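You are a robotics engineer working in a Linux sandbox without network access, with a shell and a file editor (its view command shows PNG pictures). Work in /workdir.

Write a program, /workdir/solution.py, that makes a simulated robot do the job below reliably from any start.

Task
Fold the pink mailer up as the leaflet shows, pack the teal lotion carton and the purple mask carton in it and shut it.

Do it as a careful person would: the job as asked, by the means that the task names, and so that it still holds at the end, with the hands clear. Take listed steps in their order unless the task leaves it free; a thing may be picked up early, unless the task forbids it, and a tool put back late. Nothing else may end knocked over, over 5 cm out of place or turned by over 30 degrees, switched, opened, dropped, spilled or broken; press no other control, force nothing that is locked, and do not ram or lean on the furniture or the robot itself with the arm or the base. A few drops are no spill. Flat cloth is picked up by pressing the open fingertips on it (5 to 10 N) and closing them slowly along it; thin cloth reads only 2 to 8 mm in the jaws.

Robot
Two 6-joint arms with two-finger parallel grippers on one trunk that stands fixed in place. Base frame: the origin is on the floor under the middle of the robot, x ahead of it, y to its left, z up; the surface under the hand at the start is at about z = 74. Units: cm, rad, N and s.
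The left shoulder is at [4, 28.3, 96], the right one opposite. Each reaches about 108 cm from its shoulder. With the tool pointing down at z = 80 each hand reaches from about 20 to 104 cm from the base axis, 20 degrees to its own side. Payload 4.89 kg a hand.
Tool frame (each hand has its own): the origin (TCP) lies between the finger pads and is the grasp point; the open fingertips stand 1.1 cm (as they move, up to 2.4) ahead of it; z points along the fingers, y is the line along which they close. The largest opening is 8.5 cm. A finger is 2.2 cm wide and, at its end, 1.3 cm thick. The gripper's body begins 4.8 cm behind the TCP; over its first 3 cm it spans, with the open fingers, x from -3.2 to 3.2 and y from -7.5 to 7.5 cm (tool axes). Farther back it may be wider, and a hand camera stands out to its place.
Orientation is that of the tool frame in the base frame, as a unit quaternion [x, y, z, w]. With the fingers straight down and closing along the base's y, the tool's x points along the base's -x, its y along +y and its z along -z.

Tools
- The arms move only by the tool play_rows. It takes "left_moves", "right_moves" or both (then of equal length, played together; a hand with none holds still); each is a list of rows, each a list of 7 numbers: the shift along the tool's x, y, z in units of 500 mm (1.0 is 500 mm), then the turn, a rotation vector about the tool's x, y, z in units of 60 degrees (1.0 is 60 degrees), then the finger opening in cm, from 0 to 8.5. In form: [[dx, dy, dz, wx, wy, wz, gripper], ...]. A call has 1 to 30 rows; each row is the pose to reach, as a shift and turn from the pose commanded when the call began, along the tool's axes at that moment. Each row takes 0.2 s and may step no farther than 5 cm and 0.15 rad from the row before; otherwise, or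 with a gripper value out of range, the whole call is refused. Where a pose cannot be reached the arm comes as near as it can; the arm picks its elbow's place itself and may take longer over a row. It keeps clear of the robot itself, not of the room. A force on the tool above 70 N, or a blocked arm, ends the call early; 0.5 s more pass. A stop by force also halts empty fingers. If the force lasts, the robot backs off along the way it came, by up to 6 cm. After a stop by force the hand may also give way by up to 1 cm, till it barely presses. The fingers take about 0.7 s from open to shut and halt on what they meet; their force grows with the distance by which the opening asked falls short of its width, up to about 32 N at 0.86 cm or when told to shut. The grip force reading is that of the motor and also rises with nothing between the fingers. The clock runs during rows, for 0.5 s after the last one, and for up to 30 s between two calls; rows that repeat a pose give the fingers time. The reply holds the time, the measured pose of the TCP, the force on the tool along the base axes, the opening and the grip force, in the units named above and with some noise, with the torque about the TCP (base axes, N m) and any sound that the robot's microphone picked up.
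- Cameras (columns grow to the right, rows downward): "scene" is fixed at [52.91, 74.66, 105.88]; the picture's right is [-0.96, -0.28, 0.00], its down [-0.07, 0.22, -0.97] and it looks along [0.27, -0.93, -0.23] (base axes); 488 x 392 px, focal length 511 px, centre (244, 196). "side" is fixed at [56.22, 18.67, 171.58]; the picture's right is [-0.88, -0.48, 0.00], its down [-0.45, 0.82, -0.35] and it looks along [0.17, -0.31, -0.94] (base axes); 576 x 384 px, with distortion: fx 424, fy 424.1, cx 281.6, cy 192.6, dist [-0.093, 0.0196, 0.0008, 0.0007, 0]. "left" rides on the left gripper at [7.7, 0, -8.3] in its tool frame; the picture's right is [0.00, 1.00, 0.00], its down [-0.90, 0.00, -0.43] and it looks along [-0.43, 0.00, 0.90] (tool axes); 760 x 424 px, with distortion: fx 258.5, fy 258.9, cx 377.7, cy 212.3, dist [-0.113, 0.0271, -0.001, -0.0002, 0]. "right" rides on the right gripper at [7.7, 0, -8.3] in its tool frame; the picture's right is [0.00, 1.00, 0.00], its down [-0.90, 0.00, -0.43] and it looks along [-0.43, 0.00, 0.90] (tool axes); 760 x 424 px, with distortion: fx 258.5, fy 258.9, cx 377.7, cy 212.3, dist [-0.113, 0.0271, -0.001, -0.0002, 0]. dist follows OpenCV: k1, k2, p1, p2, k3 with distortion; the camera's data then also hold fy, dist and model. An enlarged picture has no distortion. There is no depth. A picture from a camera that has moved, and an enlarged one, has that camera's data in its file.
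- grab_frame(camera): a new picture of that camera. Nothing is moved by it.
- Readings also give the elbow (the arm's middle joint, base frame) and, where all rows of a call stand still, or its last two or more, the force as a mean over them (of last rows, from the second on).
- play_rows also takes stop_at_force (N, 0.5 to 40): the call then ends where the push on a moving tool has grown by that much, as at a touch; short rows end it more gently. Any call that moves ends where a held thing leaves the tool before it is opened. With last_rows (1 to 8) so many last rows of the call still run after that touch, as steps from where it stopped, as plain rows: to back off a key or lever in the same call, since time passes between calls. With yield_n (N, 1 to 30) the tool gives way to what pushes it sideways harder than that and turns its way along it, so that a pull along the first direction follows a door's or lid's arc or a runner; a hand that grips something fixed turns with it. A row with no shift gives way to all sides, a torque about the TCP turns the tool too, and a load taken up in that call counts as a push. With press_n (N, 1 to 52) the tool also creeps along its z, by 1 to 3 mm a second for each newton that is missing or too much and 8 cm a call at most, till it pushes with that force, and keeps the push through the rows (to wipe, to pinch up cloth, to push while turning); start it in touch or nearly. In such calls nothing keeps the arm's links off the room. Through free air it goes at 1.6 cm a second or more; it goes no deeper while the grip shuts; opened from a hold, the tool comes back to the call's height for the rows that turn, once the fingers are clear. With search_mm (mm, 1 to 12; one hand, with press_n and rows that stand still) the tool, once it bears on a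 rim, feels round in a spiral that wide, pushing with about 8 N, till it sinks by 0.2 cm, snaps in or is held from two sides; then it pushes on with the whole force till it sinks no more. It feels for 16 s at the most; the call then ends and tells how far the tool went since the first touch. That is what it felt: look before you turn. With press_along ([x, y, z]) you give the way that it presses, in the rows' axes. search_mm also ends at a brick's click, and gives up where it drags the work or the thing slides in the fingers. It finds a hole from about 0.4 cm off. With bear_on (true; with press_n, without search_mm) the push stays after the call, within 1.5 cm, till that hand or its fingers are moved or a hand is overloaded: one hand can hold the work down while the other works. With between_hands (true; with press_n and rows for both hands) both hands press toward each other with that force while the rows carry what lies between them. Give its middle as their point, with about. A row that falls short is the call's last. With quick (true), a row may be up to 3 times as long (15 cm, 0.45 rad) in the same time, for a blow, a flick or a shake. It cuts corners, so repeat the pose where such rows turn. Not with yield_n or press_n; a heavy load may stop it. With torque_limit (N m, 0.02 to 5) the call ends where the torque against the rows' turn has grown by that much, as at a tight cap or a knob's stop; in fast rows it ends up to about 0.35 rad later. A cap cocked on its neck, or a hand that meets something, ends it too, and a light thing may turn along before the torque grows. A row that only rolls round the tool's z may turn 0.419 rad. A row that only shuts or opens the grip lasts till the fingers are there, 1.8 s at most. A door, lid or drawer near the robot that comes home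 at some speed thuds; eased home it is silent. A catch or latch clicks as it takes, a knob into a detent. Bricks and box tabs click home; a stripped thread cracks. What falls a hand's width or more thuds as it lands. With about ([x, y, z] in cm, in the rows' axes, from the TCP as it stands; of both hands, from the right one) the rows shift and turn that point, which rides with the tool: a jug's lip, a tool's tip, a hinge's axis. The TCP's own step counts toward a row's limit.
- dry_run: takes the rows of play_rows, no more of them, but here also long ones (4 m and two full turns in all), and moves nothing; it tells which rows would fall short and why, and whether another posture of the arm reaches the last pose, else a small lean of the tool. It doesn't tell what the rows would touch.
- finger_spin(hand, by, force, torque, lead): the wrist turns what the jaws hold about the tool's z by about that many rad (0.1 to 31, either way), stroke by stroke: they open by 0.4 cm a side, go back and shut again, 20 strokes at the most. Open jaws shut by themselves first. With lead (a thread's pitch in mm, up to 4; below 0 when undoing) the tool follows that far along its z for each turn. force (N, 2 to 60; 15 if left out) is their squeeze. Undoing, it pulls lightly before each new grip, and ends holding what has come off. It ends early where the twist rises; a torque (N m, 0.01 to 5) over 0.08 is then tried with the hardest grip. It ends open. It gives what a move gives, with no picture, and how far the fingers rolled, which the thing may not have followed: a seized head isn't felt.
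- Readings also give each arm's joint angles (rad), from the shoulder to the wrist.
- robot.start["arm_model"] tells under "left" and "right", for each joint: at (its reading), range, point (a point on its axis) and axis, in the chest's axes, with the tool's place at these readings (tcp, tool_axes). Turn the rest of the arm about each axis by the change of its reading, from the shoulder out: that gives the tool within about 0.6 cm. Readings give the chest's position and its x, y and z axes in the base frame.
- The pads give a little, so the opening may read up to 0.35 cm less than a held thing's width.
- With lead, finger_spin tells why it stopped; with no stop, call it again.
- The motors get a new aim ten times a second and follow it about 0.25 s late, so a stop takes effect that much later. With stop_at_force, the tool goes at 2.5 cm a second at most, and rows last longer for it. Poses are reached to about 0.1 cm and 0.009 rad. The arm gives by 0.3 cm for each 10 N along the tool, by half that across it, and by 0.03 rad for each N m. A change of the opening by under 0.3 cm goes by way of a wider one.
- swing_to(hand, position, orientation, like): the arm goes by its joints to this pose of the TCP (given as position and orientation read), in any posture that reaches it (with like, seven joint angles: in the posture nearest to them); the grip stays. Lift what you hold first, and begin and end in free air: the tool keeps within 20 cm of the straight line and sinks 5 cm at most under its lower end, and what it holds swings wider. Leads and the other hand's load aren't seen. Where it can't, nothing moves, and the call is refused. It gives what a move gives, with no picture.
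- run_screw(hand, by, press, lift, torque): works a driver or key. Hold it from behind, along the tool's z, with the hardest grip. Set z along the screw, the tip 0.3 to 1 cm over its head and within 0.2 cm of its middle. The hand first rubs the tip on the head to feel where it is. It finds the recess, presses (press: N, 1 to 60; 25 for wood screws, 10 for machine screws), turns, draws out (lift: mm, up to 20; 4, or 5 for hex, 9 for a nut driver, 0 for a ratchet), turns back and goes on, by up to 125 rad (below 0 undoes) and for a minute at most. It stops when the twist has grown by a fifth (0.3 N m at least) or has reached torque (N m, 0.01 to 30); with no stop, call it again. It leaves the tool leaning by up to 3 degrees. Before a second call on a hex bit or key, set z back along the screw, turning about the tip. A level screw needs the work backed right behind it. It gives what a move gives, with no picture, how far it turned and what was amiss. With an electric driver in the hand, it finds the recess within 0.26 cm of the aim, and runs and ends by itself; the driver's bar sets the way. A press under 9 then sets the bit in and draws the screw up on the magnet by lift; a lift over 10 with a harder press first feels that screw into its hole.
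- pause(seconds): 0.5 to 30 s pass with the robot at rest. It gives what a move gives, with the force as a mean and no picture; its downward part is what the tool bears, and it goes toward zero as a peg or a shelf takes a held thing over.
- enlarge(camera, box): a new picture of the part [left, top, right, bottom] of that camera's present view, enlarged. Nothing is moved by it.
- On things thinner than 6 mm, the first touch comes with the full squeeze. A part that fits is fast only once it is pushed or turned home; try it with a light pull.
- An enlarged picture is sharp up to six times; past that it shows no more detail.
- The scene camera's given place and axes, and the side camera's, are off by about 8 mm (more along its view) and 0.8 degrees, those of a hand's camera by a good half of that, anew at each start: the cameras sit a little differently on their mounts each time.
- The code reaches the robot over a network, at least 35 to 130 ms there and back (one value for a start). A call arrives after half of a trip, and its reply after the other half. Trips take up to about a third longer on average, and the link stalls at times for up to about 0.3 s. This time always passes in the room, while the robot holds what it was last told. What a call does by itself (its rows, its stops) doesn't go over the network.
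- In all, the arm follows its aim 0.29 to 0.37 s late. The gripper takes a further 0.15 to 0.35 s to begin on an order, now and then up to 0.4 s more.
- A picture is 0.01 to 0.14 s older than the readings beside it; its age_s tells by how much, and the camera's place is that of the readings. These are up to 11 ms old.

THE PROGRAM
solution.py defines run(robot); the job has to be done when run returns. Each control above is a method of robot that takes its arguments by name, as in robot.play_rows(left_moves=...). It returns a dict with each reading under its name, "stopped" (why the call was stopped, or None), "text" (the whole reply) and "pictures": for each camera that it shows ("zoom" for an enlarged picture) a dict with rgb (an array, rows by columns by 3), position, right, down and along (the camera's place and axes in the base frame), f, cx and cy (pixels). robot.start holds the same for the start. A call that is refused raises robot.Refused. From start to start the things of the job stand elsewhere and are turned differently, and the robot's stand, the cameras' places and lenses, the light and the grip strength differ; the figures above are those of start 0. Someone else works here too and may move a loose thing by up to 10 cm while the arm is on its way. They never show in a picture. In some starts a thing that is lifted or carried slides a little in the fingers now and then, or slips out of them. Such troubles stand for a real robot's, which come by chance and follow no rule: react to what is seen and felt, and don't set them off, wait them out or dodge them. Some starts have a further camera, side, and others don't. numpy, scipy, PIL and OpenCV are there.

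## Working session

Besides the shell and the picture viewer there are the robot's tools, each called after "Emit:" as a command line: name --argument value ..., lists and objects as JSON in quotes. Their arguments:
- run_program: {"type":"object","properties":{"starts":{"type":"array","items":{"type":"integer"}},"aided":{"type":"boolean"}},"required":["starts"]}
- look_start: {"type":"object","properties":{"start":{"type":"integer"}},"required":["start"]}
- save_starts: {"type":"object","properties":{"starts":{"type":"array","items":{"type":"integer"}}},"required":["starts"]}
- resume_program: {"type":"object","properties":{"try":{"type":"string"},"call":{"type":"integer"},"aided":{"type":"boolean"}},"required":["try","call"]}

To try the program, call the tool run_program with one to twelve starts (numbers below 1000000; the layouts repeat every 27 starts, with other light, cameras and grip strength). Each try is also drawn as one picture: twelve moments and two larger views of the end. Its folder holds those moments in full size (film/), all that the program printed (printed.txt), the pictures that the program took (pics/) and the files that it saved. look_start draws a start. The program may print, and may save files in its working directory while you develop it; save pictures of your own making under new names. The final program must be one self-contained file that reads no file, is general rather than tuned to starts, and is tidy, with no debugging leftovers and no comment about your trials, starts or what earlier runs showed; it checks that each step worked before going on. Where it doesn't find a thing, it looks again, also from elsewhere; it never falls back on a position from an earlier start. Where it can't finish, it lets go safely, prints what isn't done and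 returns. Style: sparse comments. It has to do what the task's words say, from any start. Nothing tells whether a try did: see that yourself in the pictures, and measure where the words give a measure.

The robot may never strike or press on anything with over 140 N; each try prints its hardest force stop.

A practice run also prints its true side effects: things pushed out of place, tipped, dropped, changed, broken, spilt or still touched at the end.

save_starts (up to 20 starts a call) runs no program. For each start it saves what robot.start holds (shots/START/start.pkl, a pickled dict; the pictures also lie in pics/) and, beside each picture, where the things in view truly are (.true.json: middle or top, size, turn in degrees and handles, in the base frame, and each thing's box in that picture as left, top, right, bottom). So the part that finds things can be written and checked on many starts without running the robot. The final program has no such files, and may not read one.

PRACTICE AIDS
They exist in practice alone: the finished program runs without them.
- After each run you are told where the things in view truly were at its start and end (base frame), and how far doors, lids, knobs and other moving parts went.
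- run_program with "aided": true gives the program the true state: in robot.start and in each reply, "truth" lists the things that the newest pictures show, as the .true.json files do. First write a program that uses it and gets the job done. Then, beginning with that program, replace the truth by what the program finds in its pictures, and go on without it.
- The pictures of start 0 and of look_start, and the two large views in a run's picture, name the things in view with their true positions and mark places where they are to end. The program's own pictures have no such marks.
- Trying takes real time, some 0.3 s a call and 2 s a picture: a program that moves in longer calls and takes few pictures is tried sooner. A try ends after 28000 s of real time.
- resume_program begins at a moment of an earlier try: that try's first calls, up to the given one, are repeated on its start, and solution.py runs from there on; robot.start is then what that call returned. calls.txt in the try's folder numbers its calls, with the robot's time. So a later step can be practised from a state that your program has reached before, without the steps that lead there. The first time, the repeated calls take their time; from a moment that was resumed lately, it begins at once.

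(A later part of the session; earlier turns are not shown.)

```bash
cd /workdir && sed -n 450,885p dev/job.py
```

```text
        finally:
            for _ in range(3):
                if self.leaflet['x'] > self.home['x'] + 1 or near(place_of(self.leaflet), place_of(self.home), 2.8, 10):
                    break
                self.put_leaflet_back()
                look()

    # Moving the mailer

    def plan_stroke(self, blank, goal):
        """Largest part of the way to the goal that two fingertips pressed on the blank can slide it."""
        start, end, turn = blank.at(*MIDDLE), goal.at(*MIDDLE), wrap(goal.yaw - blank.yaw)
        if np.linalg.norm(end - start) > 5 and abs(turn) > 15:
            turn = 0.
        best = None
        for part in np.linspace(1, .1, 10):
            if abs(turn * part) > 62:
                continue
            way = []
            for t in np.linspace(0, part, 9):
                yaw = blank.yaw + turn * t
                way.append(Place(start + (end - start) * t - rz(yaw) @ MIDDLE, yaw))
            tracks = [np.array([w.at(x, y, CARD) for w in way]) for x, y in PRESS_POINTS]
            tracks = [t for t in tracks if t[:, 0].min() > self.edge + 2.5 and t[:, 0].max() < self.edge + 30]
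            for a in [t for t in tracks if all(within_reach(-1, p) for p in t)]:
                for b in [t for t in tracks if all(within_reach(1, p) for p in t)]:
                    span = np.linalg.norm(a[0] - b[0])
                    score = part * min(span, 34) ** 1.5 + .01 * span
                    if (a - b)[:, 1].min() > 15 and (best is None or score > best[0]):
                        best = score, way, (a, b), turn * part
        if best is None:
            raise Trouble('the blank is out of reach')
        return best[1:]

    def slide(self, goal, exact=True):
        arms, blank = self.arms, place_of(self.mailer)
        way, tracks, turn = self.plan_stroke(blank, goal)
        ways = []
        for side, track in zip(HAND, tracks):
            rolls = np.linspace(-turn / 2, turn / 2, len(track)) * side
            ways.append([against(p, UP, self.spot.on(side).tool(-45, 24, r)) for p, r in zip(track, rolls)])
        arms.both(*([shifted(w[0], 11 * UP)] for w in ways), settle=2)
        if exact:
            self.confirm()
        arms.both(*([shifted(w[0], 2.5 * UP)] for w in ways), step=2.5)
        if arms.move({h: [shifted(w[0], .6 * UP)] for h, w in zip(HANDS, ways)}, step=1, stop_at_force=5):
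            raise Trouble('something lies on the blank')
        arms.both(*([shifted(w[0], -.75 * UP)] for w in ways), step=.4, settle=1)
        arms.both(*([shifted(p, -.75 * UP) for p in w[1:]] for w in ways), step=.8, settle=1)
        self.mailer.update(state_of(way[-1]))
        arms.both(*([shifted(w[-1], rise * UP) for rise in (0, .8, 2, 10)] for w in ways))

    def bring_to_edge(self):
        def in_place():
            blank = self.locate()
            off = blank.origin - self.reversed.origin
            self.see_leaflet(self.views)
            for carton in self.cartons:
                self.see_carton(carton, self.views, 12)
            return abs(wrap(blank.yaw - self.reversed.yaw)) < 6 and abs(off[0]) < 1.5 and abs(off[1]) < 2.5

        def stroke():
            if self.catch(.6):
                self.free_blank()
            self.clear_way()
            self.slide(self.reversed)

        self.free_blank()
        if not in_place():
            self.persist('slide the blank to the edge', stroke, in_place, 8)

    def carry(self):
        """Carry the mailer by its upright tuck flap to where its front wall overhangs the table."""
        arms, box, goal = self.arms, place_of(self.mailer), self.spot
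        side = -1 if box.origin[1] > 0 else 1
        hand, turn = HAND[side], wrap(goal.yaw - box.yaw)
        if abs(turn) > 150 and turn * side > 0:
            turn -= 360 * side
        rolls = [wrap(box.yaw + k) for k in (0, 180)]
        R = rz(min(rolls, key=lambda r: max(abs(r), abs(r + turn)) - .3 * side * r)) @ DOWN
        flap = MAILER.point(self.mailer, 'flap', 0, 26.5)
        arms.go(hand, shifted(arms.aim[hand], 6 * UP), tip(flap + 6 * UP, R, OPEN), tip(flap + 1 * UP, R, OPEN))
        arms.ease(hand, tip(flap - 3.2 * UP, R, OPEN))
        self.pinch(hand)
        held = box.local(arms.aim[hand][0]) * [1, 0, 1] + [0, 5.45, 0]
        way = [(Place(goal.origin, box.yaw + turn * t).at(*held) + 1.2 * UP, rz(turn * t) @ R, SHUT) for t in np.linspace(0, 1, 2 + int(abs(turn) / 16))]
        arms.go(hand, shifted(arms.aim[hand], 1.2 * UP), *way, shifted(way[-1], -1.2 * UP), step=1.6, turn=.1, settle=1, carrying=True)
        self.mailer.update(state_of(goal))
        arms.grip(hand, OPEN)
        arms.shift(hand, 7 * UP)

    def put_in_place(self, depth=3.5, angle=9):
        def in_place():
            off = place_of(self.mailer).origin - self.spot.origin
            return abs(off[0]) < depth and abs(off[1]) < 3.5 and abs(wrap(self.mailer['yaw'] - self.spot.yaw)) < angle

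        if not in_place() and max(abs(self.mailer.get(part, 0)) for part in ('lid', 'flap')) < 15:
            self.persist('carry the mailer into place', self.carry, lambda: self.locate() and in_place(), 4)
        return place_of(self.mailer)

    # Holding

    def pinch(self, hand):
        if not .1 < self.arms.grip(hand, SHUT) < .7:
            raise Trouble('the card is not between the fingers')

    def hold_front(self, side, slack=3., height=2.8, opening=4.5):
        """The hand opposite the working side pinches the front wall and presses the box down."""
        box = self.put_in_place()
        arms, frame, hand = self.arms, box.on(side), HAND[-side]
        pose = (*tip(frame.at(-2.7, -5.15, height), frame.tool(180, 30, -90), 4.5)[:2], opening)
        pose = swung(pose, box.at(0, -5.15, .12), box.dir(1, 0, 0), slack)
        lean = frame.dir(0, -6.1 * cos(min(self.mailer['front'] + slack, 90)), 0)
        arms.go(hand, shifted(backed(pose, 10), frame.dir(0, -1, 0)), shifted(backed(pose, 5), lean), step=2.5)
        arms.ease(hand, shifted(backed(pose, 2), lean), pose)
        self.pinch(hand)
        arms.bear(hand, 14)
        return self.confirm(HAND[side]).on(side)

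    def hold_top(self, side):
        """Two fingertips press on a side wall's outer edge, clear of the lid."""
        arms, frame, hand = self.arms, self.put_in_place().on(side), HAND[side]
        pose = tip(frame.at(9.45, -1.2, 6.2), frame.tool(0, 18, 90), 5)
        arms.go(hand, shifted(pose, frame.dir(4, 0, 8)), shifted(pose, .8 * UP), step=2.5, settle=1)
        arms.bear(hand, 20)
        return self.confirm(HAND[-side]).on(-side)

    def lift_off(self, hand):
        pose = self.arms.aim[hand]
        self.arms.go(hand, shifted(pose, .8 * UP), shifted(pose, 2 * UP), shifted(backed(pose, 6), 8 * UP))

    def let_go(self, hand, opening=4.5, back=9):
        self.arms.grip(hand, opening)
        self.arms.go(hand, backed(self.arms.aim[hand], back), step=2.5)

    # Folding

    def fold_wall(self, wall):
        """Lift the near wall where it overhangs the table and crease it well past upright."""
        arms, side = self.arms, -1 if self.mailer['y'] > 0 else 1
        pusher, holder = HAND[side], HAND[-side]
        length, x, low, overlap, turn = (21.45, -4.5, 56, 2.4, 180) if wall == 'back' else (6.05, -6.3, 35, 1.8, 0)
        frame = Place(place_of(self.mailer).origin, self.mailer['yaw'] - turn, side)
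        hold = against(frame.at(-13.4, 2.3, CARD), UP, frame.tool(180, 56, 90))
        arms.go(holder, shifted(hold, 10 * UP), shifted(hold, 1 * UP), settle=1)
        arms.bear(holder, 22)
        frame = Place(self.confirm(pusher).origin, self.mailer['yaw'] - turn, side)

        def push(angle, radius):
            normal = frame.dir(0, -sin(angle), -cos(angle))
            point = frame.at(x, -5.15 - radius * cos(angle), .12 + radius * sin(angle)) + normal * .12
            return against(point, normal, frame.tool(-90, np.interp(angle, [35, 80, 95, 150], [35, low, low, 35])))

        far = length - overlap + .9
        under = shifted(push(0, far), -(1.45 * overlap + 1.2) * UP)
        before = shifted(under, frame.dir(0, -3.5, 0))
        arms.go(pusher, shifted(before, 14 * UP), before, settle=1)
        arms.ease(pusher, under, short=1.2)
        arms.go(pusher, *[push(a, far) for a in (0, 15, 30, 45, 60, 75, 85)], *[push(a, 4.4) for a in range(90, 140, 8)], step=1.4)
        arms.go(pusher, push(165, 4.4), step=.4)
        arms.wait(10)
        arms.go(pusher, *[push(a, 4.4) for a in np.linspace(165, 70, 6)], backed(push(70, 4.4), 6), step=1.2)
        self.lift_off(holder)

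    def raise_wall(self, wall):
        def fold():
            if wall == 'front':
                self.put_in_place(.7, 4)
            elif not self.mailer.get(wall):
                self.bring_to_edge()
            self.fold_wall(wall)

        def upright():
            ears = {f'{h} {wall} ear': -12 for h in HANDS}
            self.locate(*[{wall: a, **ears} for a in (88, 70, 45)], {wall: 0, **dict.fromkeys(ears, 0)})
            return self.mailer[wall] > 80

        self.persist(f'fold the {wall} wall up', fold, upright)

    def fold_ears(self, frame):
        arms, hand = self.arms, HAND[frame.side]

        def push(end, angle):
            toward, lean, roll, radius, z = (-20, 12, 0, 3.2, 2.4) if end < 0 else (
                np.interp(angle, [45, 75, 110, 145], v) for v in
                ([0, -25, -55, -75], [48, 37, 26, 24], [90, 62, 25, 0], [3.9, 3.7, 3.2, 3.2], [1.9, 2.2, 2.4, 2.4]))
            normal = frame.dir(sin(angle), end * cos(angle), 0)
            point = frame.at(8.49 + radius * cos(angle), end * (5.3 - radius * sin(angle)), z) + normal * .12
            return against(point, normal, frame.tool(toward, lean, roll))

        start = shifted(push(1, -30), frame.dir(0, 2, 0))
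        outside = shifted(start, frame.dir(6, 0, 1))
        arms.go(hand, shifted(outside, frame.dir(4, -6, 6)), outside, start, step=2.5)
        arms.go(hand, *[push(1, a) for a in np.linspace(-30, 158, 13)], step=.8)
        arms.wait(5)
        arms.go(hand, *[push(1, a) for a in (140, 120, 100, 80)], step=.45)
        arms.shift(hand, frame.dir(2.3, 0, 0))
        start = shifted(push(-1, -30), frame.dir(0, -2, 0))
        arms.go(hand, shifted(arms.aim[hand], frame.dir(0, -2, 7)), shifted(start, 7 * UP), start, step=2.5)
        arms.go(hand, *[push(-1, a) for a in np.linspace(-30, 158, 13)], step=.8)
        arms.wait(5)
        arms.go(hand, *[push(-1, a) for a in (140, 120, 100, 80)], step=.45)
        arms.go(hand, shifted(arms.aim[hand], frame.dir(1.5, 0, 0)), shifted(arms.aim[hand], frame.dir(3.5, 0, 7)), step=2)

    def turn_ears_in(self, side):
        def fold():
            self.fold_ears(self.hold_front(side))
            self.let_go(HAND[-side])

        def folded():
            self.locate(*[on_side(side, {'front ear': a, 'back ear': b}) for a in (85, 20) for b in (85, 20)])
            return min(self.mailer[f'{HAND[side]} {wall} ear'] for wall in ('front', 'back')) > 60

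        self.persist(f'fold the {HAND[side]} ears in', fold, folded)

    def right_back_wall(self, frame):
        """Push the lid from behind until the back wall stands upright."""
        arms, hand = self.arms, HAND[frame.side]

        def push(angle):
            normal = frame.dir(0, sin(angle), -cos(angle))
            return against(frame.at(10.8, 5.15 + 11 * cos(angle), 11 * sin(angle)) + normal * .12, normal, frame.tool(0, 50, 90))

        outside = frame.dir(5, 0, 2)
        arms.go(hand, shifted(push(58), outside), push(58), *[push(a) for a in (70, 80, 90, 96)], step=2.5, settle=1)
        arms.go(hand, push(80), shifted(push(80), outside), step=2.5)

    def nudge_ears(self, frame):
        """An ear that has sprung out would jam the rising wall."""
        arms, hand = self.arms, HAND[frame.side]
        for y, z in ((-1.8, 7), (1.8, 0)):
            outside, inside = (against(frame.at(x, y, 2), frame.dir(1, 0, 0), frame.tool(-50, 28)) for x in (11, 7.9))
            arms.go(hand, shifted(outside, frame.dir(z / 3, 0, z)), outside, step=2.5)
            arms.go(hand, inside, step=.8, settle=2)
            arms.go(hand, shifted(inside, frame.dir(1.6, 0, 0)), step=.3)
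        arms.go(hand, outside, shifted(outside, frame.dir(4, -2, 4)))

    def roll_side(self, frame):
        """Raise the side wall, roll its inner wall over and press the tab into its slot."""
        arms, hand, holder = self.arms, HAND[frame.side], HAND[-frame.side]

        def lead(x, z, lean, grip):
            """Pose with the tip of the finger nearer the box at (x, z)."""
            R = rotv(np.cross(UP, frame.dir(1, 0, 0)) * np.radians(lean)) @ frame.tool(-90, 10)
            return tip(frame.at(x, -.6, z) + frame.dir(cos(lean), 0, -sin(lean)) * (grip / 2 + .375), R, grip)

        def raising(angle):
            lean, grip = np.interp(angle, [20, 90], [45, 28]), np.interp(angle, [45, 90], [0, 5.5])
            return lead(8.82 + 10.2 * cos(angle) + .5 * sin(angle), 10.2 * sin(angle) - .3 * cos(angle) - .3, lean, grip)

        def tucking(angle):
            lean, first = np.interp(angle, [0, 90, 135, 170], [28, 22, 12, 0]), min(angle, 90)
            gap = .12 + .375 * abs(cos(angle + lean))
            x = 8.82 - .68 * sin(first) - 4.1 * sin(angle) + gap * cos(angle)
            z = 6.22 + .68 * cos(first) + 4.1 * cos(angle) + gap * sin(angle)
            return lead(x, z + np.interp(angle, [150, 180], [-.3, .5]), lean, 5.5 if angle < 70 else min(5.5, (9.05 - x) / cos(lean) - .375))

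        level = (*arms.pose(holder), SHUT)
        pivot = frame.at(-8.9 if self.mailer.get(holder + ' outer') else -21.5, 0, 0)
        tilt = np.degrees(5.6 / np.linalg.norm(frame.at(21.6, 0, 0) - pivot))
        half, full = (swung(level, pivot, np.cross(frame.dir(1, 0, 0), UP), a) for a in (tilt / 2, tilt))
        under = lead(19.4, 2.1, 45, SHUT)
        outside = shifted(under, frame.dir(5.5, 0, 0))
        arms.go(hand, shifted(outside, 8 * UP), outside)
        arms.go(holder, half, full, step=.6, settle=1)
        arms.go(hand, under, step=1.5)
        arms.go(holder, half, level, step=.6)
        arms.bear(holder, 16)
        arms.go(hand, *[raising(a) for a in range(20, 91, 10)], step=1.2)
        for part in ((15, 30, 45), (60, 75, 90), (105, 120, 135)):
            arms.go(hand, *[tucking(a) for a in part], step=.5, settle=2)
        for rise in (0, .7, 1.4):
            for part in ((145, 155), (165, 172), (180,)):
                arms.go(hand, *[shifted(tucking(a), rise * UP) for a in part], step=.5, settle=2)
            if arms.grip(hand, .4) < 1.4:
                break
            arms.go(hand, *[shifted(tucking(a), (rise + .7) * UP) for a in (165, 150, 135)], step=.5, settle=2)
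        else:
            raise Trouble('the inner wall has not rolled in')
        arms.shift(hand, -1.5 * UP, step=.3, settle=2)
        arms.grip(hand, 3)
        arms.shift(hand, 6.5 * UP, step=2)

    def press_home(self, frame):
        arms, hand = self.arms, HAND[frame.side]
        pose = tip(frame.at(8.45, -.6, 6.4), frame.tool(-90, 10))
        arms.go(hand, shifted(pose, 2 * UP), settle=3)
        arms.go(hand, shifted(pose, -.85 * UP), step=.4, settle=3)
        arms.go(hand, shifted(pose, 1 * UP), shifted(pose, 7 * UP), step=1.5)

    def lock_side(self, side):
        def roll():
            frame = self.hold_front(side)
            if not self.mailer.get(HAND[-side] + ' outer'):
                self.right_back_wall(frame)
            self.nudge_ears(frame)
            self.roll_side(frame)
            self.let_go(HAND[-side])
            self.press_home(frame)

        def locked():
            others = [(0, 0, 0), (40, 0, 0), (50, 40, 40), (75, 50, 50)]
            self.locate(on_side(side, ROLLED), *[on_side(side, dict(zip(ROLLED, angles))) for angles in others])
            return self.mailer[HAND[side] + ' inner'] == ROLLED['inner'] and self.mailer[HAND[side] + ' outer'] > 85

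        self.persist(f'lock the {HAND[side]} side wall', roll, locked)

    def fold_wing(self, frame):
        arms, hand = self.arms, HAND[frame.side]

        def push(angle, radius=4.3):
            normal = frame.dir(sin(angle), cos(angle), 0)
            point = frame.at(7.7 + radius * cos(angle), np.interp(angle, [100, 170], [4.8, 5.6]) - radius * sin(angle), 11.6) + normal * .12
            toward, lean, roll = (np.interp(angle, [0, 20, 60, 100, 150], v) for v in
                                  ([0, 0, -25, -60, -85], [50, 46, 34, 26, 28], [90, 90, 60, 25, 0]))
            return against(point, normal, frame.tool(toward, lean, roll))

        start = shifted(push(0), frame.dir(0, 2.6, 0))
        outside = shifted(start, frame.dir(5, 0, 2))
        arms.go(hand, shifted(outside, frame.dir(3, -4, 4)), outside, start, step=2.5)
        for part in np.linspace(0, 180, 18).reshape(6, 3):
            arms.go(hand, *[push(a) for a in part], step=.8)
        arms.wait(4)
        out = shifted(push(85), frame.dir(2, 0, 0))
        arms.go(hand, *[push(a) for a in (160, 140, 120, 100, 85)], out, shifted(out, frame.dir(4, -3, 5)), step=1.2)

    def turn_wing_in(self, side):
        name = HAND[side] + ' wing'

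        def fold():
            self.fold_wing(self.hold_front(side, -1.5, 3.9, 2.8))
            self.let_go(HAND[-side], 2.5)

        self.persist(f'fold the {name} in', fold, lambda: self.locate(*[{name: a} for a in (96, 60, 25, 0)]) and self.mailer[name] > 84)

    def lid_angle(self):
        return self.mailer['back'] + self.mailer.get('lid', 0) - 90

    def fold_flap(self, frame):
        arms, hand = self.arms, HAND[frame.side]

        def hold(lid, lean, grip=SHUT):
            y, z = flap_crease(lid) + 2.2 * vec(-sin(lean), cos(lean))
            return (*tip(frame.at(1.5, y, z), frame.tool(-90, lean, 90), 7)[:2], grip)

        lid = max(self.lid_angle(), 0)
        lean = np.clip(lid + self.mailer.get('flap', 0), 0, 75)
        pinch = hold(lid, lean, 7)
        arms.go(hand, shifted(backed(pinch, 8), frame.dir(8, -4, 0)), backed(pinch, 6), step=2.5)
        arms.ease(hand, pinch)
        self.pinch(hand)
        way = [hold(lid + (-13 - lid) * t, lean + (81 - lean) * t) for t in np.linspace(0, 1, 13)]
        arms.go(hand, *way, step=1.5, turn=.1)
        arms.wait(8)
        arms.go(hand, hold(-8, 45), turn=.1)
        self.let_go(hand, 5)

    def shut_lid(self, frame):
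        arms, hand = self.arms, HAND[frame.side]

        def jaws(lid, flap=None, lean=0.):
            """One fingertip on the lid behind the flap's crease, the other on the flap or wide open."""
            crease, below, grip = flap_crease(lid), np.interp(lid, [0, 40], [1.3, 2.4]), OPEN
            back = crease + below * vec(sin(lid), -cos(lid)) + .12 * vec(cos(lid), sin(lid))
            if flap is not None:
                a = lid + flap
                span = back - crease - vec(.12 * cos(a) - 3.4 * sin(a), .12 * sin(a) + 3.4 * cos(a))
                lean, grip = np.degrees(np.arctan2(span[1], span[0])), np.linalg.norm(span)
            y, z = back - grip / 2 * vec(cos(lean), sin(lean))
            return tip(frame.at(0, y, z - np.interp(lid, [20, 50], [0, .45])), frame.tool(-90, lean, 90), grip)

        first = min(self.lid_angle() - 8, 45)
        above = shifted(jaws(first, lean=12), 7.5 * UP)
        arms.go(hand, shifted(above, frame.dir(8, -7, 2)), shifted(above, frame.dir(0, -4, 1)), above, step=2.5)
        arms.ease(hand, jaws(first))
        arms.go(hand, *[jaws(first + (50 - first) * t, lean=-14 * t ** .5) for t in np.linspace(0, 1, 7)], step=.8)
        for part in ((40, 52, 64, 75), (90, 100, 110)):
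            arms.go(hand, *[jaws(50, a) for a in part], step=.5, turn=.07, settle=1)
        arms.go(hand, jaws(55, 110), jaws(60, 110), jaws(65, 108), step=.5, turn=.07, settle=1)
        arms.go(hand, jaws(66, lean=20), *[jaws(a, lean=10) for a in (72, 80, 86, 91)], step=.5, turn=.07)
        arms.wait(10)
        arms.go(hand, shifted(arms.aim[hand], 2 * UP), step=1)
        arms.shift(hand, 12 * UP)

    def right_front_wall(self, frame):
        """The tuck flap spreads the front wall on its way in; push it back against the flap."""
        arms, hand = self.arms, HAND[frame.side]
        outside, home = (against(frame.at(0, y, 4.2), frame.dir(0, -1, 0), frame.tool(-90, 30)) for y in (-8.5, -5.1))
        arms.go(hand, shifted(outside, 7 * UP), outside, step=2.5)
        arms.touch(hand, home, newtons=12, step=.5)
        arms.wait(2)
        arms.go(hand, outside, shifted(outside, 9 * UP), step=1.5)

    def close(self):
        def shut():
            side = -1 if self.mailer['y'] > 0 else 1
            frame = self.hold_top(-side)
            if self.mailer.get('flap', 0) < 30:
                self.fold_flap(frame)
                self.glance(side, *LIDS[1:])
            if self.mailer['flap'] < 30:
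                raise Trouble('the tuck flap is not folded')
            self.shut_lid(frame)
            self.glance(side, *LIDS)
            if self.mailer['lid'] > 75:
                self.right_front_wall(frame)
            self.lift_off(HAND[-side])

        self.persist('shut the lid', shut, lambda: self.locate(*LIDS) and self.mailer['lid'] > 75)

    def steps(self):
        yield 'find the things', self.survey
        for wall in ('back', 'front'):
            yield f'fold the {wall} wall up', lambda: self.raise_wall(wall)
        for side in (1, -1):
            yield f'fold the {HAND[side]} ears in', lambda: self.turn_ears_in(side)
        for side in (-1, 1):
            yield f'lock the {HAND[side]} side wall', lambda: self.lock_side(side)
        for carton in (TEAL, PURPLE):
            yield f'pack the {carton.name}', lambda: self.pack(carton)
        for side in (1, -1):
            yield f'fold the {HAND[side]} wing in', lambda: self.turn_wing_in(side)
        yield 'shut the lid', self.close


def run(robot):
    job = Job(robot)
    steps = job.steps()
    for what, step in steps:
        try:
            step()
        except (Trouble, robot.Refused) as trouble:
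            print(f'Stopped: {trouble}. Not done: ' + ', '.join([what] + [later for later, _ in steps]) + '.')
            job.retreat()
            return
    print('The mailer is folded, packed and shut.')
```

```bash
cd /workdir && cat dev/see.py
```

```text
def mirrored(half):
    return half + [(-x, y) for x, y in half[::-1]]


def mailer_panels():
    """Name: (parent, point on the crease, way out from it, outline in the flat blank)."""
    panels = {
        'base': (None, None, None, mirrored([(8.82, -5.15), (8.82, 5.15)])),
        'front': ('base', (0, -5.15), (0, -1), mirrored([(8.6, -5.15), (8.6, -11.27), (1.2, -11.27), (.4, -10.4)])),
        'back': ('base', (0, 5.15), (0, 1), mirrored([(8.6, 5.15), (8.6, 11.3)])),
        'lid': ('back', (0, 11.24), (0, 1), mirrored([(7.8, 11.24), (7.8, 21.25)])),
        'flap': ('lid', (0, 21.2), (0, 1), mirrored([(7.35, 21.2), (7.3, 24.9), (7., 25.7), (6.4, 26.25), (5.5, 26.5)]))}
    ear = [(8.49, 5.5), (12.9, 5.5), (13.3, 5.9), (13.3, 9.5), (10.8, 10.9), (8.49, 11.1)]
    wing = [(7.7, 11.45), (9.1, 11.75), (10.4, 12.6), (11.7, 13.95), (12.95, 15.7), (12.95, 18.65), (7.7, 20.55)]
    for side, name in HAND.items():
        for part, parent, outline in (
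                ('front ear', 'front', [(x, -y) for x, y in ear]), ('back ear', 'back', ear), ('wing', 'lid', wing),
                ('outer', 'base', [(8.82, -5.27), (15, -5.27), (15, 5.27), (8.82, 5.27)]),
                ('top', name + ' outer', [(14.92, -4.92), (15.6, -4.92), (15.6, 4.92), (14.92, 4.92)]),
                ('inner', name + ' top', [(15.6, -4.92), (21.47, -4.62), (21.47, 4.62), (15.6, 4.92)])):
            panels[f'{name} {part}'] = parent, (side * outline[0][0], 0), (side, 0), [(side * x, y) for x, y in outline]
    return panels


PANELS = mailer_panels()


class Shape:
    """Flat faces whose place follows from a state: x, y, z, yaw, pitch, roll and crease angles."""

    def __init__(self, colour, thickness=0.):
        self.colour, self.thickness = colour, thickness
        faces = self.faces({})
        self.first = np.cumsum([0] + [len(f) for f in faces[:-1]])
        marks = [(k, first + i, first + (i + 1) % len(face), t)
                 for k, (face, first) in enumerate(zip(faces, self.first)) for i in range(len(face))
                 for t in np.linspace(0, 1, int(np.linalg.norm(face[(i + 1) % len(face)] - face[i]) / .45) + 1, endpoint=False)]
        self.face, self.start, self.end, self.part = (np.array(column) for column in zip(*marks))

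    def corners(self, state):
        R = rz(state['yaw']) @ rotv(np.radians([state.get('roll', 0), state.get('pitch', 0), 0]))
        return np.vstack(self.faces(state)) @ R.T + vec(state['x'], state['y'], state['z'])

    def rim(self, state):
        corners = self.corners(state)
        return corners[self.start] + self.part[:, None] * (corners[self.end] - corners[self.start])

    def skin(self, state, view):
        """Shift from each rim point to the surface that the camera sees, and the rim's direction."""
        corners = self.corners(state)
        a, b, c = (corners[self.first + i] for i in range(3))
        normals = np.cross(b - a, c - a)
        normals *= (np.sign(((view.position - a) * normals).sum(1)) / np.linalg.norm(normals, axis=1))[:, None]
        return normals[self.face] * self.thickness / 2, corners[self.end] - corners[self.start]

    def silhouette(self, pixels, size, scale=1):
        mask = np.zeros([n * scale for n in size], np.uint8)
        fixed = np.round(((np.clip(pixels, -999, 1999) + .5) * scale - .5) * 8).astype(np.int32)
        for k in range(len(self.first)):
            cv2.fillPoly(mask, [fixed[self.face == k]], 1, shift=3)
        return mask


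class Mailer(Shape):
    def frames(self, state):
        frames = {}
        for name, (parent, point, way, _) in PANELS.items():
            R, t = frames[parent] if parent else (np.eye(3), UP * CARD / 2)
            if state.get(name):
                fold, pivot = rotv(vec(way[1], -way[0], 0) * np.radians(state[name])), vec(*point, 0)
                R, t = R @ fold, R @ (pivot - fold @ pivot) + t
            frames[name] = R, t
        return frames

    def faces(self, state):
        return [np.array(PANELS[name][3]) @ R[:, :2].T + t for name, (R, t) in self.frames(state).items()]

    def point(self, state, panel, x, y):
        """Where a point of the flat blank has gone."""
        R, t = self.frames(state)[panel]
        return place_of(state).at(*(R @ vec(x, y, 0) + t))


class Carton(Shape):
    def __init__(self, name, colour, lean, *size):
        self.name, self.lean, self.size, self.width = name, lean, vec(*size), size[1]
        super().__init__(colour)

    def faces(self, state):
        ring = np.array([(1, 1, 0), (-1, 1, 0), (-1, -1, 0), (1, -1, 0)]) * self.size / 2
        low, high = ring, ring + UP * self.size[2]
        return [high] + [np.array([low[i - 1], low[i], high[i], high[i - 1]]) for i in range(4)]


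class Leaflet(Shape):
    """The three largest drawings on the sloping board; its origin is the middle of the lower edge."""
    width, depth, slope = 42, 18, 61
    drawings = ([(4.3, 1), (15.7, 1), (15.7, 7.8), (4.3, 7.8)],
                [(-15.3, 6.4), (-12.3, 8.5), (-5.2, 5.8), (-5.2, 3.2), (-8.1, 1.1), (-15.3, 3.8)],
                [(.2, 14.6), (2.8, 16.7), (9.2, 14.5), (9.2, 12.2), (6.6, 10.2), (.2, 12.6)])

    def faces(self, state):
        return [np.array(outline) @ [[1, 0, 0], [0, cos(self.slope), sin(self.slope)]] + .4 * UP for outline in self.drawings]


MAILER, LEAFLET = Mailer('pink', CARD), Leaflet('pink')
TEAL = Carton('teal lotion carton', 'teal', 10, 9, 5, 1.8)
PURPLE = Carton('purple mask carton', 'purple', 0, 11, 3.4, 1.9)


def place_of(state):
    return Place([state['x'], state['y'], state['z']], state['yaw'])


def state_of(place):
    return dict(zip('xyz', map(float, place.origin)), yaw=place.yaw)


def ramp(x, low, high):
    return np.clip((x - low) / (high - low), 0, 1).astype(np.float32)


def filled(mask):
    return cv2.morphologyEx(mask, cv2.MORPH_CLOSE, np.ones((5, 5)))


def sample(image, pixels, outside=0.):
    flat = pixels.reshape(-1, pixels.shape[-2], 2).astype(np.float32)
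    return np.vstack([cv2.remap(image, rows, None, cv2.INTER_LINEAR, borderValue=outside)
                      for rows in np.array_split(flat, len(flat) // 30000 + 1)]).reshape(pixels.shape[:-1])


class Camera:
    def __init__(self):
        self.mount, self.white = np.zeros(6), None


class View:
    def __init__(self, picture, camera):
        self.camera, self.position = camera, vec(*picture['position'])
        self.axes = np.array([picture['right'], picture['down'], picture['along']], float).T
        self.lens = picture['f'], picture.get('fy', picture['f']), picture['cx'], picture['cy'], *picture.get('dist', [0] * 5)
        rgb = cv2.GaussianBlur(picture['rgb'].astype(np.float32), (0, 0), .6)
        if camera.white is None:
            tint = np.log((rgb + 8) / (rgb[..., 1:2] + 8))
            grey = (np.abs(tint).max(2) < .22) & (rgb[..., 1] > np.median(rgb[..., 1]))
            camera.white = np.median(rgb[grey], axis=0)
        r, g, b = cv2.split(rgb / camera.white)
        self.light, self.red, self.blue = (r + g + b) / 3, np.log((r + .05) / (g + .05)), np.log((b + .05) / (g + .05))
        dark = cv2.morphologyEx((np.maximum(np.maximum(r, g), b) < .3).astype(np.uint8), cv2.MORPH_OPEN, np.ones((7, 7)))
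        dark &= (np.abs(self.red) < .3) & (np.abs(self.blue) < .3)
        self.hidden = cv2.dilate(cv2.morphologyEx(dark, cv2.MORPH_CLOSE, np.ones((15, 15))), np.ones((5, 5))).astype(np.float32)
        self.colours = {
            'pink': (ramp(self.red, .1, .2) * ramp(self.red, .95, .8) * ramp(self.blue, .34, .24), r - g),
            'teal': (filled(ramp(self.red, -.25, -.55) * ramp(np.abs(self.blue), .4, .3)), (g - r) / (self.light + .6)),
            'purple': (filled(ramp(self.blue - .3 * np.abs(self.red), .1, .24) * ramp(self.red, -.16, -.06) * ramp(self.red, .9, .7)),
                       (b - g) / (self.light + .6))}

    def project(self, points):
        fx, fy, cx, cy, k1, k2, p1, p2, k3 = self.lens
        mount = self.camera.mount
        axes, origin = self.axes @ rotv(mount[3:]), self.position + self.axes @ mount[:3]
        x, y, z = np.moveaxis((points - origin.astype(points.dtype)) @ axes.astype(points.dtype), -1, 0)
        z = np.maximum(z, .35 * np.hypot(x, y) + 1e-3)
        x, y = x / z, y / z
        r = x * x + y * y
        k = 1 + r * (k1 + r * (k2 + r * k3)) + 2 * (p1 * y + p2 * x)
        return np.stack([fx * (x * k + p2 * r) + cx, fy * (y * k + p1 * r) + cy], -1)

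    def votes(self, colour):
        return (2 * self.colours[colour][0] - 1) * (1 - self.hidden)


def border(shape, state, view):
    """Rim points on the outline of the shape in this view, with their pixels and outward normals."""
    skin, along = shape.skin(state, view)
    rim = shape.rim(state) + skin
    pixels = view.project(rim)
    normals = (view.project(rim + .01 * along) - pixels) @ [[0, 1], [-1, 0]]
    normals /= np.linalg.norm(normals, axis=1)[:, None] + 1e-9
    mask = shape.silhouette(pixels, view.hidden.shape, 3)

    def covered(by):
        return sample(mask, (pixels + by * normals)[None] * 3 + 1, 1)[0] > 0

    normals[covered(.9)] *= -1
    keep = np.flatnonzero(covered(-2.5) & ~covered(.9) & ~covered(3.5) & (shape.part > 0))
    return keep, skin[keep], pixels[keep], normals[keep]


def edges(shape, state, view, reach):
    """Where the colour really ends, along the normals of the shape's outline."""
    keep, skin, pixels, normals = border(shape, state, view)
    if not len(keep):
        return keep, skin, pixels, normals, 0
    steps = np.arange(-reach - 3, reach + 3.1, .5)
    zoom = np.maximum(1, 28 / np.linalg.norm(shape.rim(state)[keep] - view.position, axis=1))[:, None]
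    lines = pixels[:, None] + steps[:, None] * (normals * zoom)[:, None]
    member, level = (sample(image, lines) for image in view.colours[shape.colour])
    hidden = sample(view.hidden, lines, 1)
    fall = level[:, 4:-8] - level[:, 8:-4]
    fits = (member[:, 1:-11] > .5) & (member[:, 11:-1] < .5) & (hidden[:, 1:-11] + hidden[:, 11:-1] == 0)
    best = np.argmax(fall * fits * (1 - .5 * np.abs(steps[6:-6]) / reach), axis=1)
    near = np.abs(np.arange(fall.shape[1]) - best[:, None]) <= 3
    weights = np.maximum(fall - .4 * (fall * near).max(1)[:, None], 0) * near + 1e-9
    found = pixels + normals * zoom * (weights @ steps[6:-6] / weights.sum(1))[:, None]
    good = fits[np.arange(len(best)), best]
    return keep[good], skin[good], found[good], (normals / zoom)[good], (hidden[:, np.abs(steps) < 3].max(1) == 0).sum()


def fit(shape, views, guess, spread, calibrate=False, reaches=(12, 8, 6, 4, 3, 3)):
    """Refine the entries of the state named in spread; also gives the share of the outline that matches."""
    names, cameras = list(spread), list({id(v.camera): v.camera for v in views}.values()) if calibrate else []
    sigma = np.r_[[spread[n] for n in names], np.tile([.5, .5, .5, .01, .01, .01], len(cameras))]
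    prior = np.r_[[guess.get(n, 0) for n in names], np.zeros(6 * len(cameras))]
    now = np.zeros(len(sigma))

    def state_at(scaled):
        values = prior + scaled * sigma
        for camera, mount in zip(cameras, values[len(names):].reshape(-1, 6)):
            camera.mount = mount
        return {**guess, **dict(zip(names, map(float, values)))}

    def misses(scaled):
        rim = shape.rim(state_at(scaled))
        return np.concatenate([((view.project(rim[keep] + skin) - found) * normals).sum(1)
                               for view, (keep, skin, found, normals, _) in zip(views, seen)])

    for reach in reaches:
        seen = [edges(shape, state_at(now), view, reach) for view in views]
        miss = misses(now)
        slopes = np.column_stack([(misses(now + 1e-3 * e) - miss) / 1e-3 for e in np.eye(len(now))])
        step = np.zeros(len(now))
        for _ in range(4):
            weights = .2 / (1 + ((miss + slopes @ step) / (reach / 5)) ** 2)
            step = -np.linalg.solve(slopes.T * weights @ slopes + np.eye(len(now)), slopes.T @ (weights * miss) + now)
        now += step
    matched = (np.abs(misses(now)) < 1.5).sum()
    return state_at(now), matched / max(sum(s[-1] for s in seen), 40)


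def probes(shape, state, view):
    """Pairs of points just inside and just outside the shape's outline, from its origin and in its own axes."""
    keep, _, _, normals = border(shape, state, view)
    pick = slice(None, None, len(keep) // 70 + 1)
    ray = shape.rim(state)[keep[pick]] - view.position
    ray /= np.linalg.norm(ray, axis=1)[:, None]
    out = normals[pick] @ view.axes[:, :2].T
    out -= ray * (out[:, 2] / np.minimum(ray[:, 2], -.3))[:, None]
    out = 1.2 * out / np.linalg.norm(out, axis=1)[:, None] @ rz(state['yaw'])
    rim = shape.rim({**state, 'x': 0, 'y': 0, 'yaw': 0})[keep[pick]]
    return np.stack([rim - out, rim + out], 1).astype(np.float32)


def search(shape, views, state, xs, ys, yaws):
    """Coarse place of a shape: its colour just inside the outline and none just outside."""
    poses = np.stack(np.meshgrid(xs, ys, yaws), -1).reshape(-1, 3, 1).astype(np.float32)
    tests = [(view, probes(shape, state, view), cv2.GaussianBlur(view.votes(shape.colour), (0, 0), 2)) for view in views]
    for stride, kept in ((len(views) + 1, 1000), (1, 1)):
        x, y, yaw = poses.transpose(1, 0, 2)
        score, c, s = np.zeros(len(poses)), cos(yaw), sin(yaw)
        for view, pairs, votes in tests:
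            u, v, z = pairs[::stride].reshape(-1, 3).T
            if len(u):
                seen = sample(votes, view.project(np.stack([x + c * u - s * v, y + s * u + c * v, 0 * x + z], -1)))
                score += (seen[:, ::2] - seen[:, 1::2]).mean(1)
        poses = poses[np.argsort(-score)[:kept]]
    return {**state, **dict(zip(('x', 'y', 'yaw'), map(float, poses.ravel())))}


def agreement(shape, views, state):
    """Area in square cm by which the shape's colour outweighs other colours within its outline."""
    rim, total = shape.rim(state), 0.
    for view in views:
        mask = shape.silhouette(view.project(rim), view.hidden.shape)
        total += view.votes(shape.colour)[mask > 0].sum() * (np.linalg.norm(rim.mean(0) - view.position) / view.lens[0]) ** 2
    return total


def table_edge(views, top):
    """The table's near edge: a step in colour that runs across the robot's front in every view."""
    xs = np.arange(40, 85, .1)
    grid = np.stack(np.meshgrid(xs, np.arange(-45, 45, .5), top), -1)[:, :, 0]
    score = np.zeros(len(xs) - 8)
    for view in views:
        pixels = view.project(grid)
        masked = sample(np.maximum(view.hidden, view.colours['pink'][0]), pixels, 1) > .3
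        planes = np.stack([sample(p, pixels) for p in (np.log(view.light + .05), 2 * view.red, 2 * view.blue)], -1)
        steps = np.ma.array(np.linalg.norm(planes[:, 8:] - planes[:, :-8], axis=2), mask=masked[:, 8:] | masked[:, :-8])
        score += np.log(np.where(steps.count(0) > 50, np.ma.median(steps, 0).filled(0), 0) + .03)
    score = np.maximum(score - np.median(score), 0)
    near = np.abs(xs[4:-4] - xs[4:-4][score.argmax()]) < .9
    weights = np.maximum(score - .6 * score.max(), 0) * near
    return float(xs[4:-4] @ weights / weights.sum()) if score.max() > .5 * len(views) else None


class Plan:
    """Map of the table in half-centimetre cells."""
    grid = np.stack(np.meshgrid(np.arange(40, 115, .5), np.arange(-75, 75, .5)), -1)
    x, y = grid[..., 0], grid[..., 1]

    @classmethod
    def cells(cls, points):
        return (points[..., :2] - cls.grid[0, 0]) * 2

    @classmethod
    def cover(cls, shape, state):
        return shape.silhouette(cls.cells(shape.rim(state)), cls.x.shape) > 0

    @classmethod
    def local(cls, place):
        return np.moveaxis((cls.grid - place.origin[:2]) @ place.axes[:2, :2], -1, 0)

    @staticmethod
    def distance(mask):
        return cv2.distanceTransform((~mask).astype(np.uint8), cv2.DIST_L2, 5) / 2

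    @classmethod
    def clutter(cls, views, top, known):
        """Cells that no view shows as bare table, apart from the known things."""
        bare = cls.distance(known) < 2
        for view in views:
            plain = (np.abs(view.red) < .16) & (np.abs(view.blue) < .16) & (view.light > .5)
            bare |= sample(plain.astype(np.float32), view.project(np.dstack([cls.grid, 0 * cls.x + top]))) > .5
        return cv2.morphologyEx((~bare).astype(np.uint8), cv2.MORPH_OPEN, np.ones((3, 3))) > 0
```

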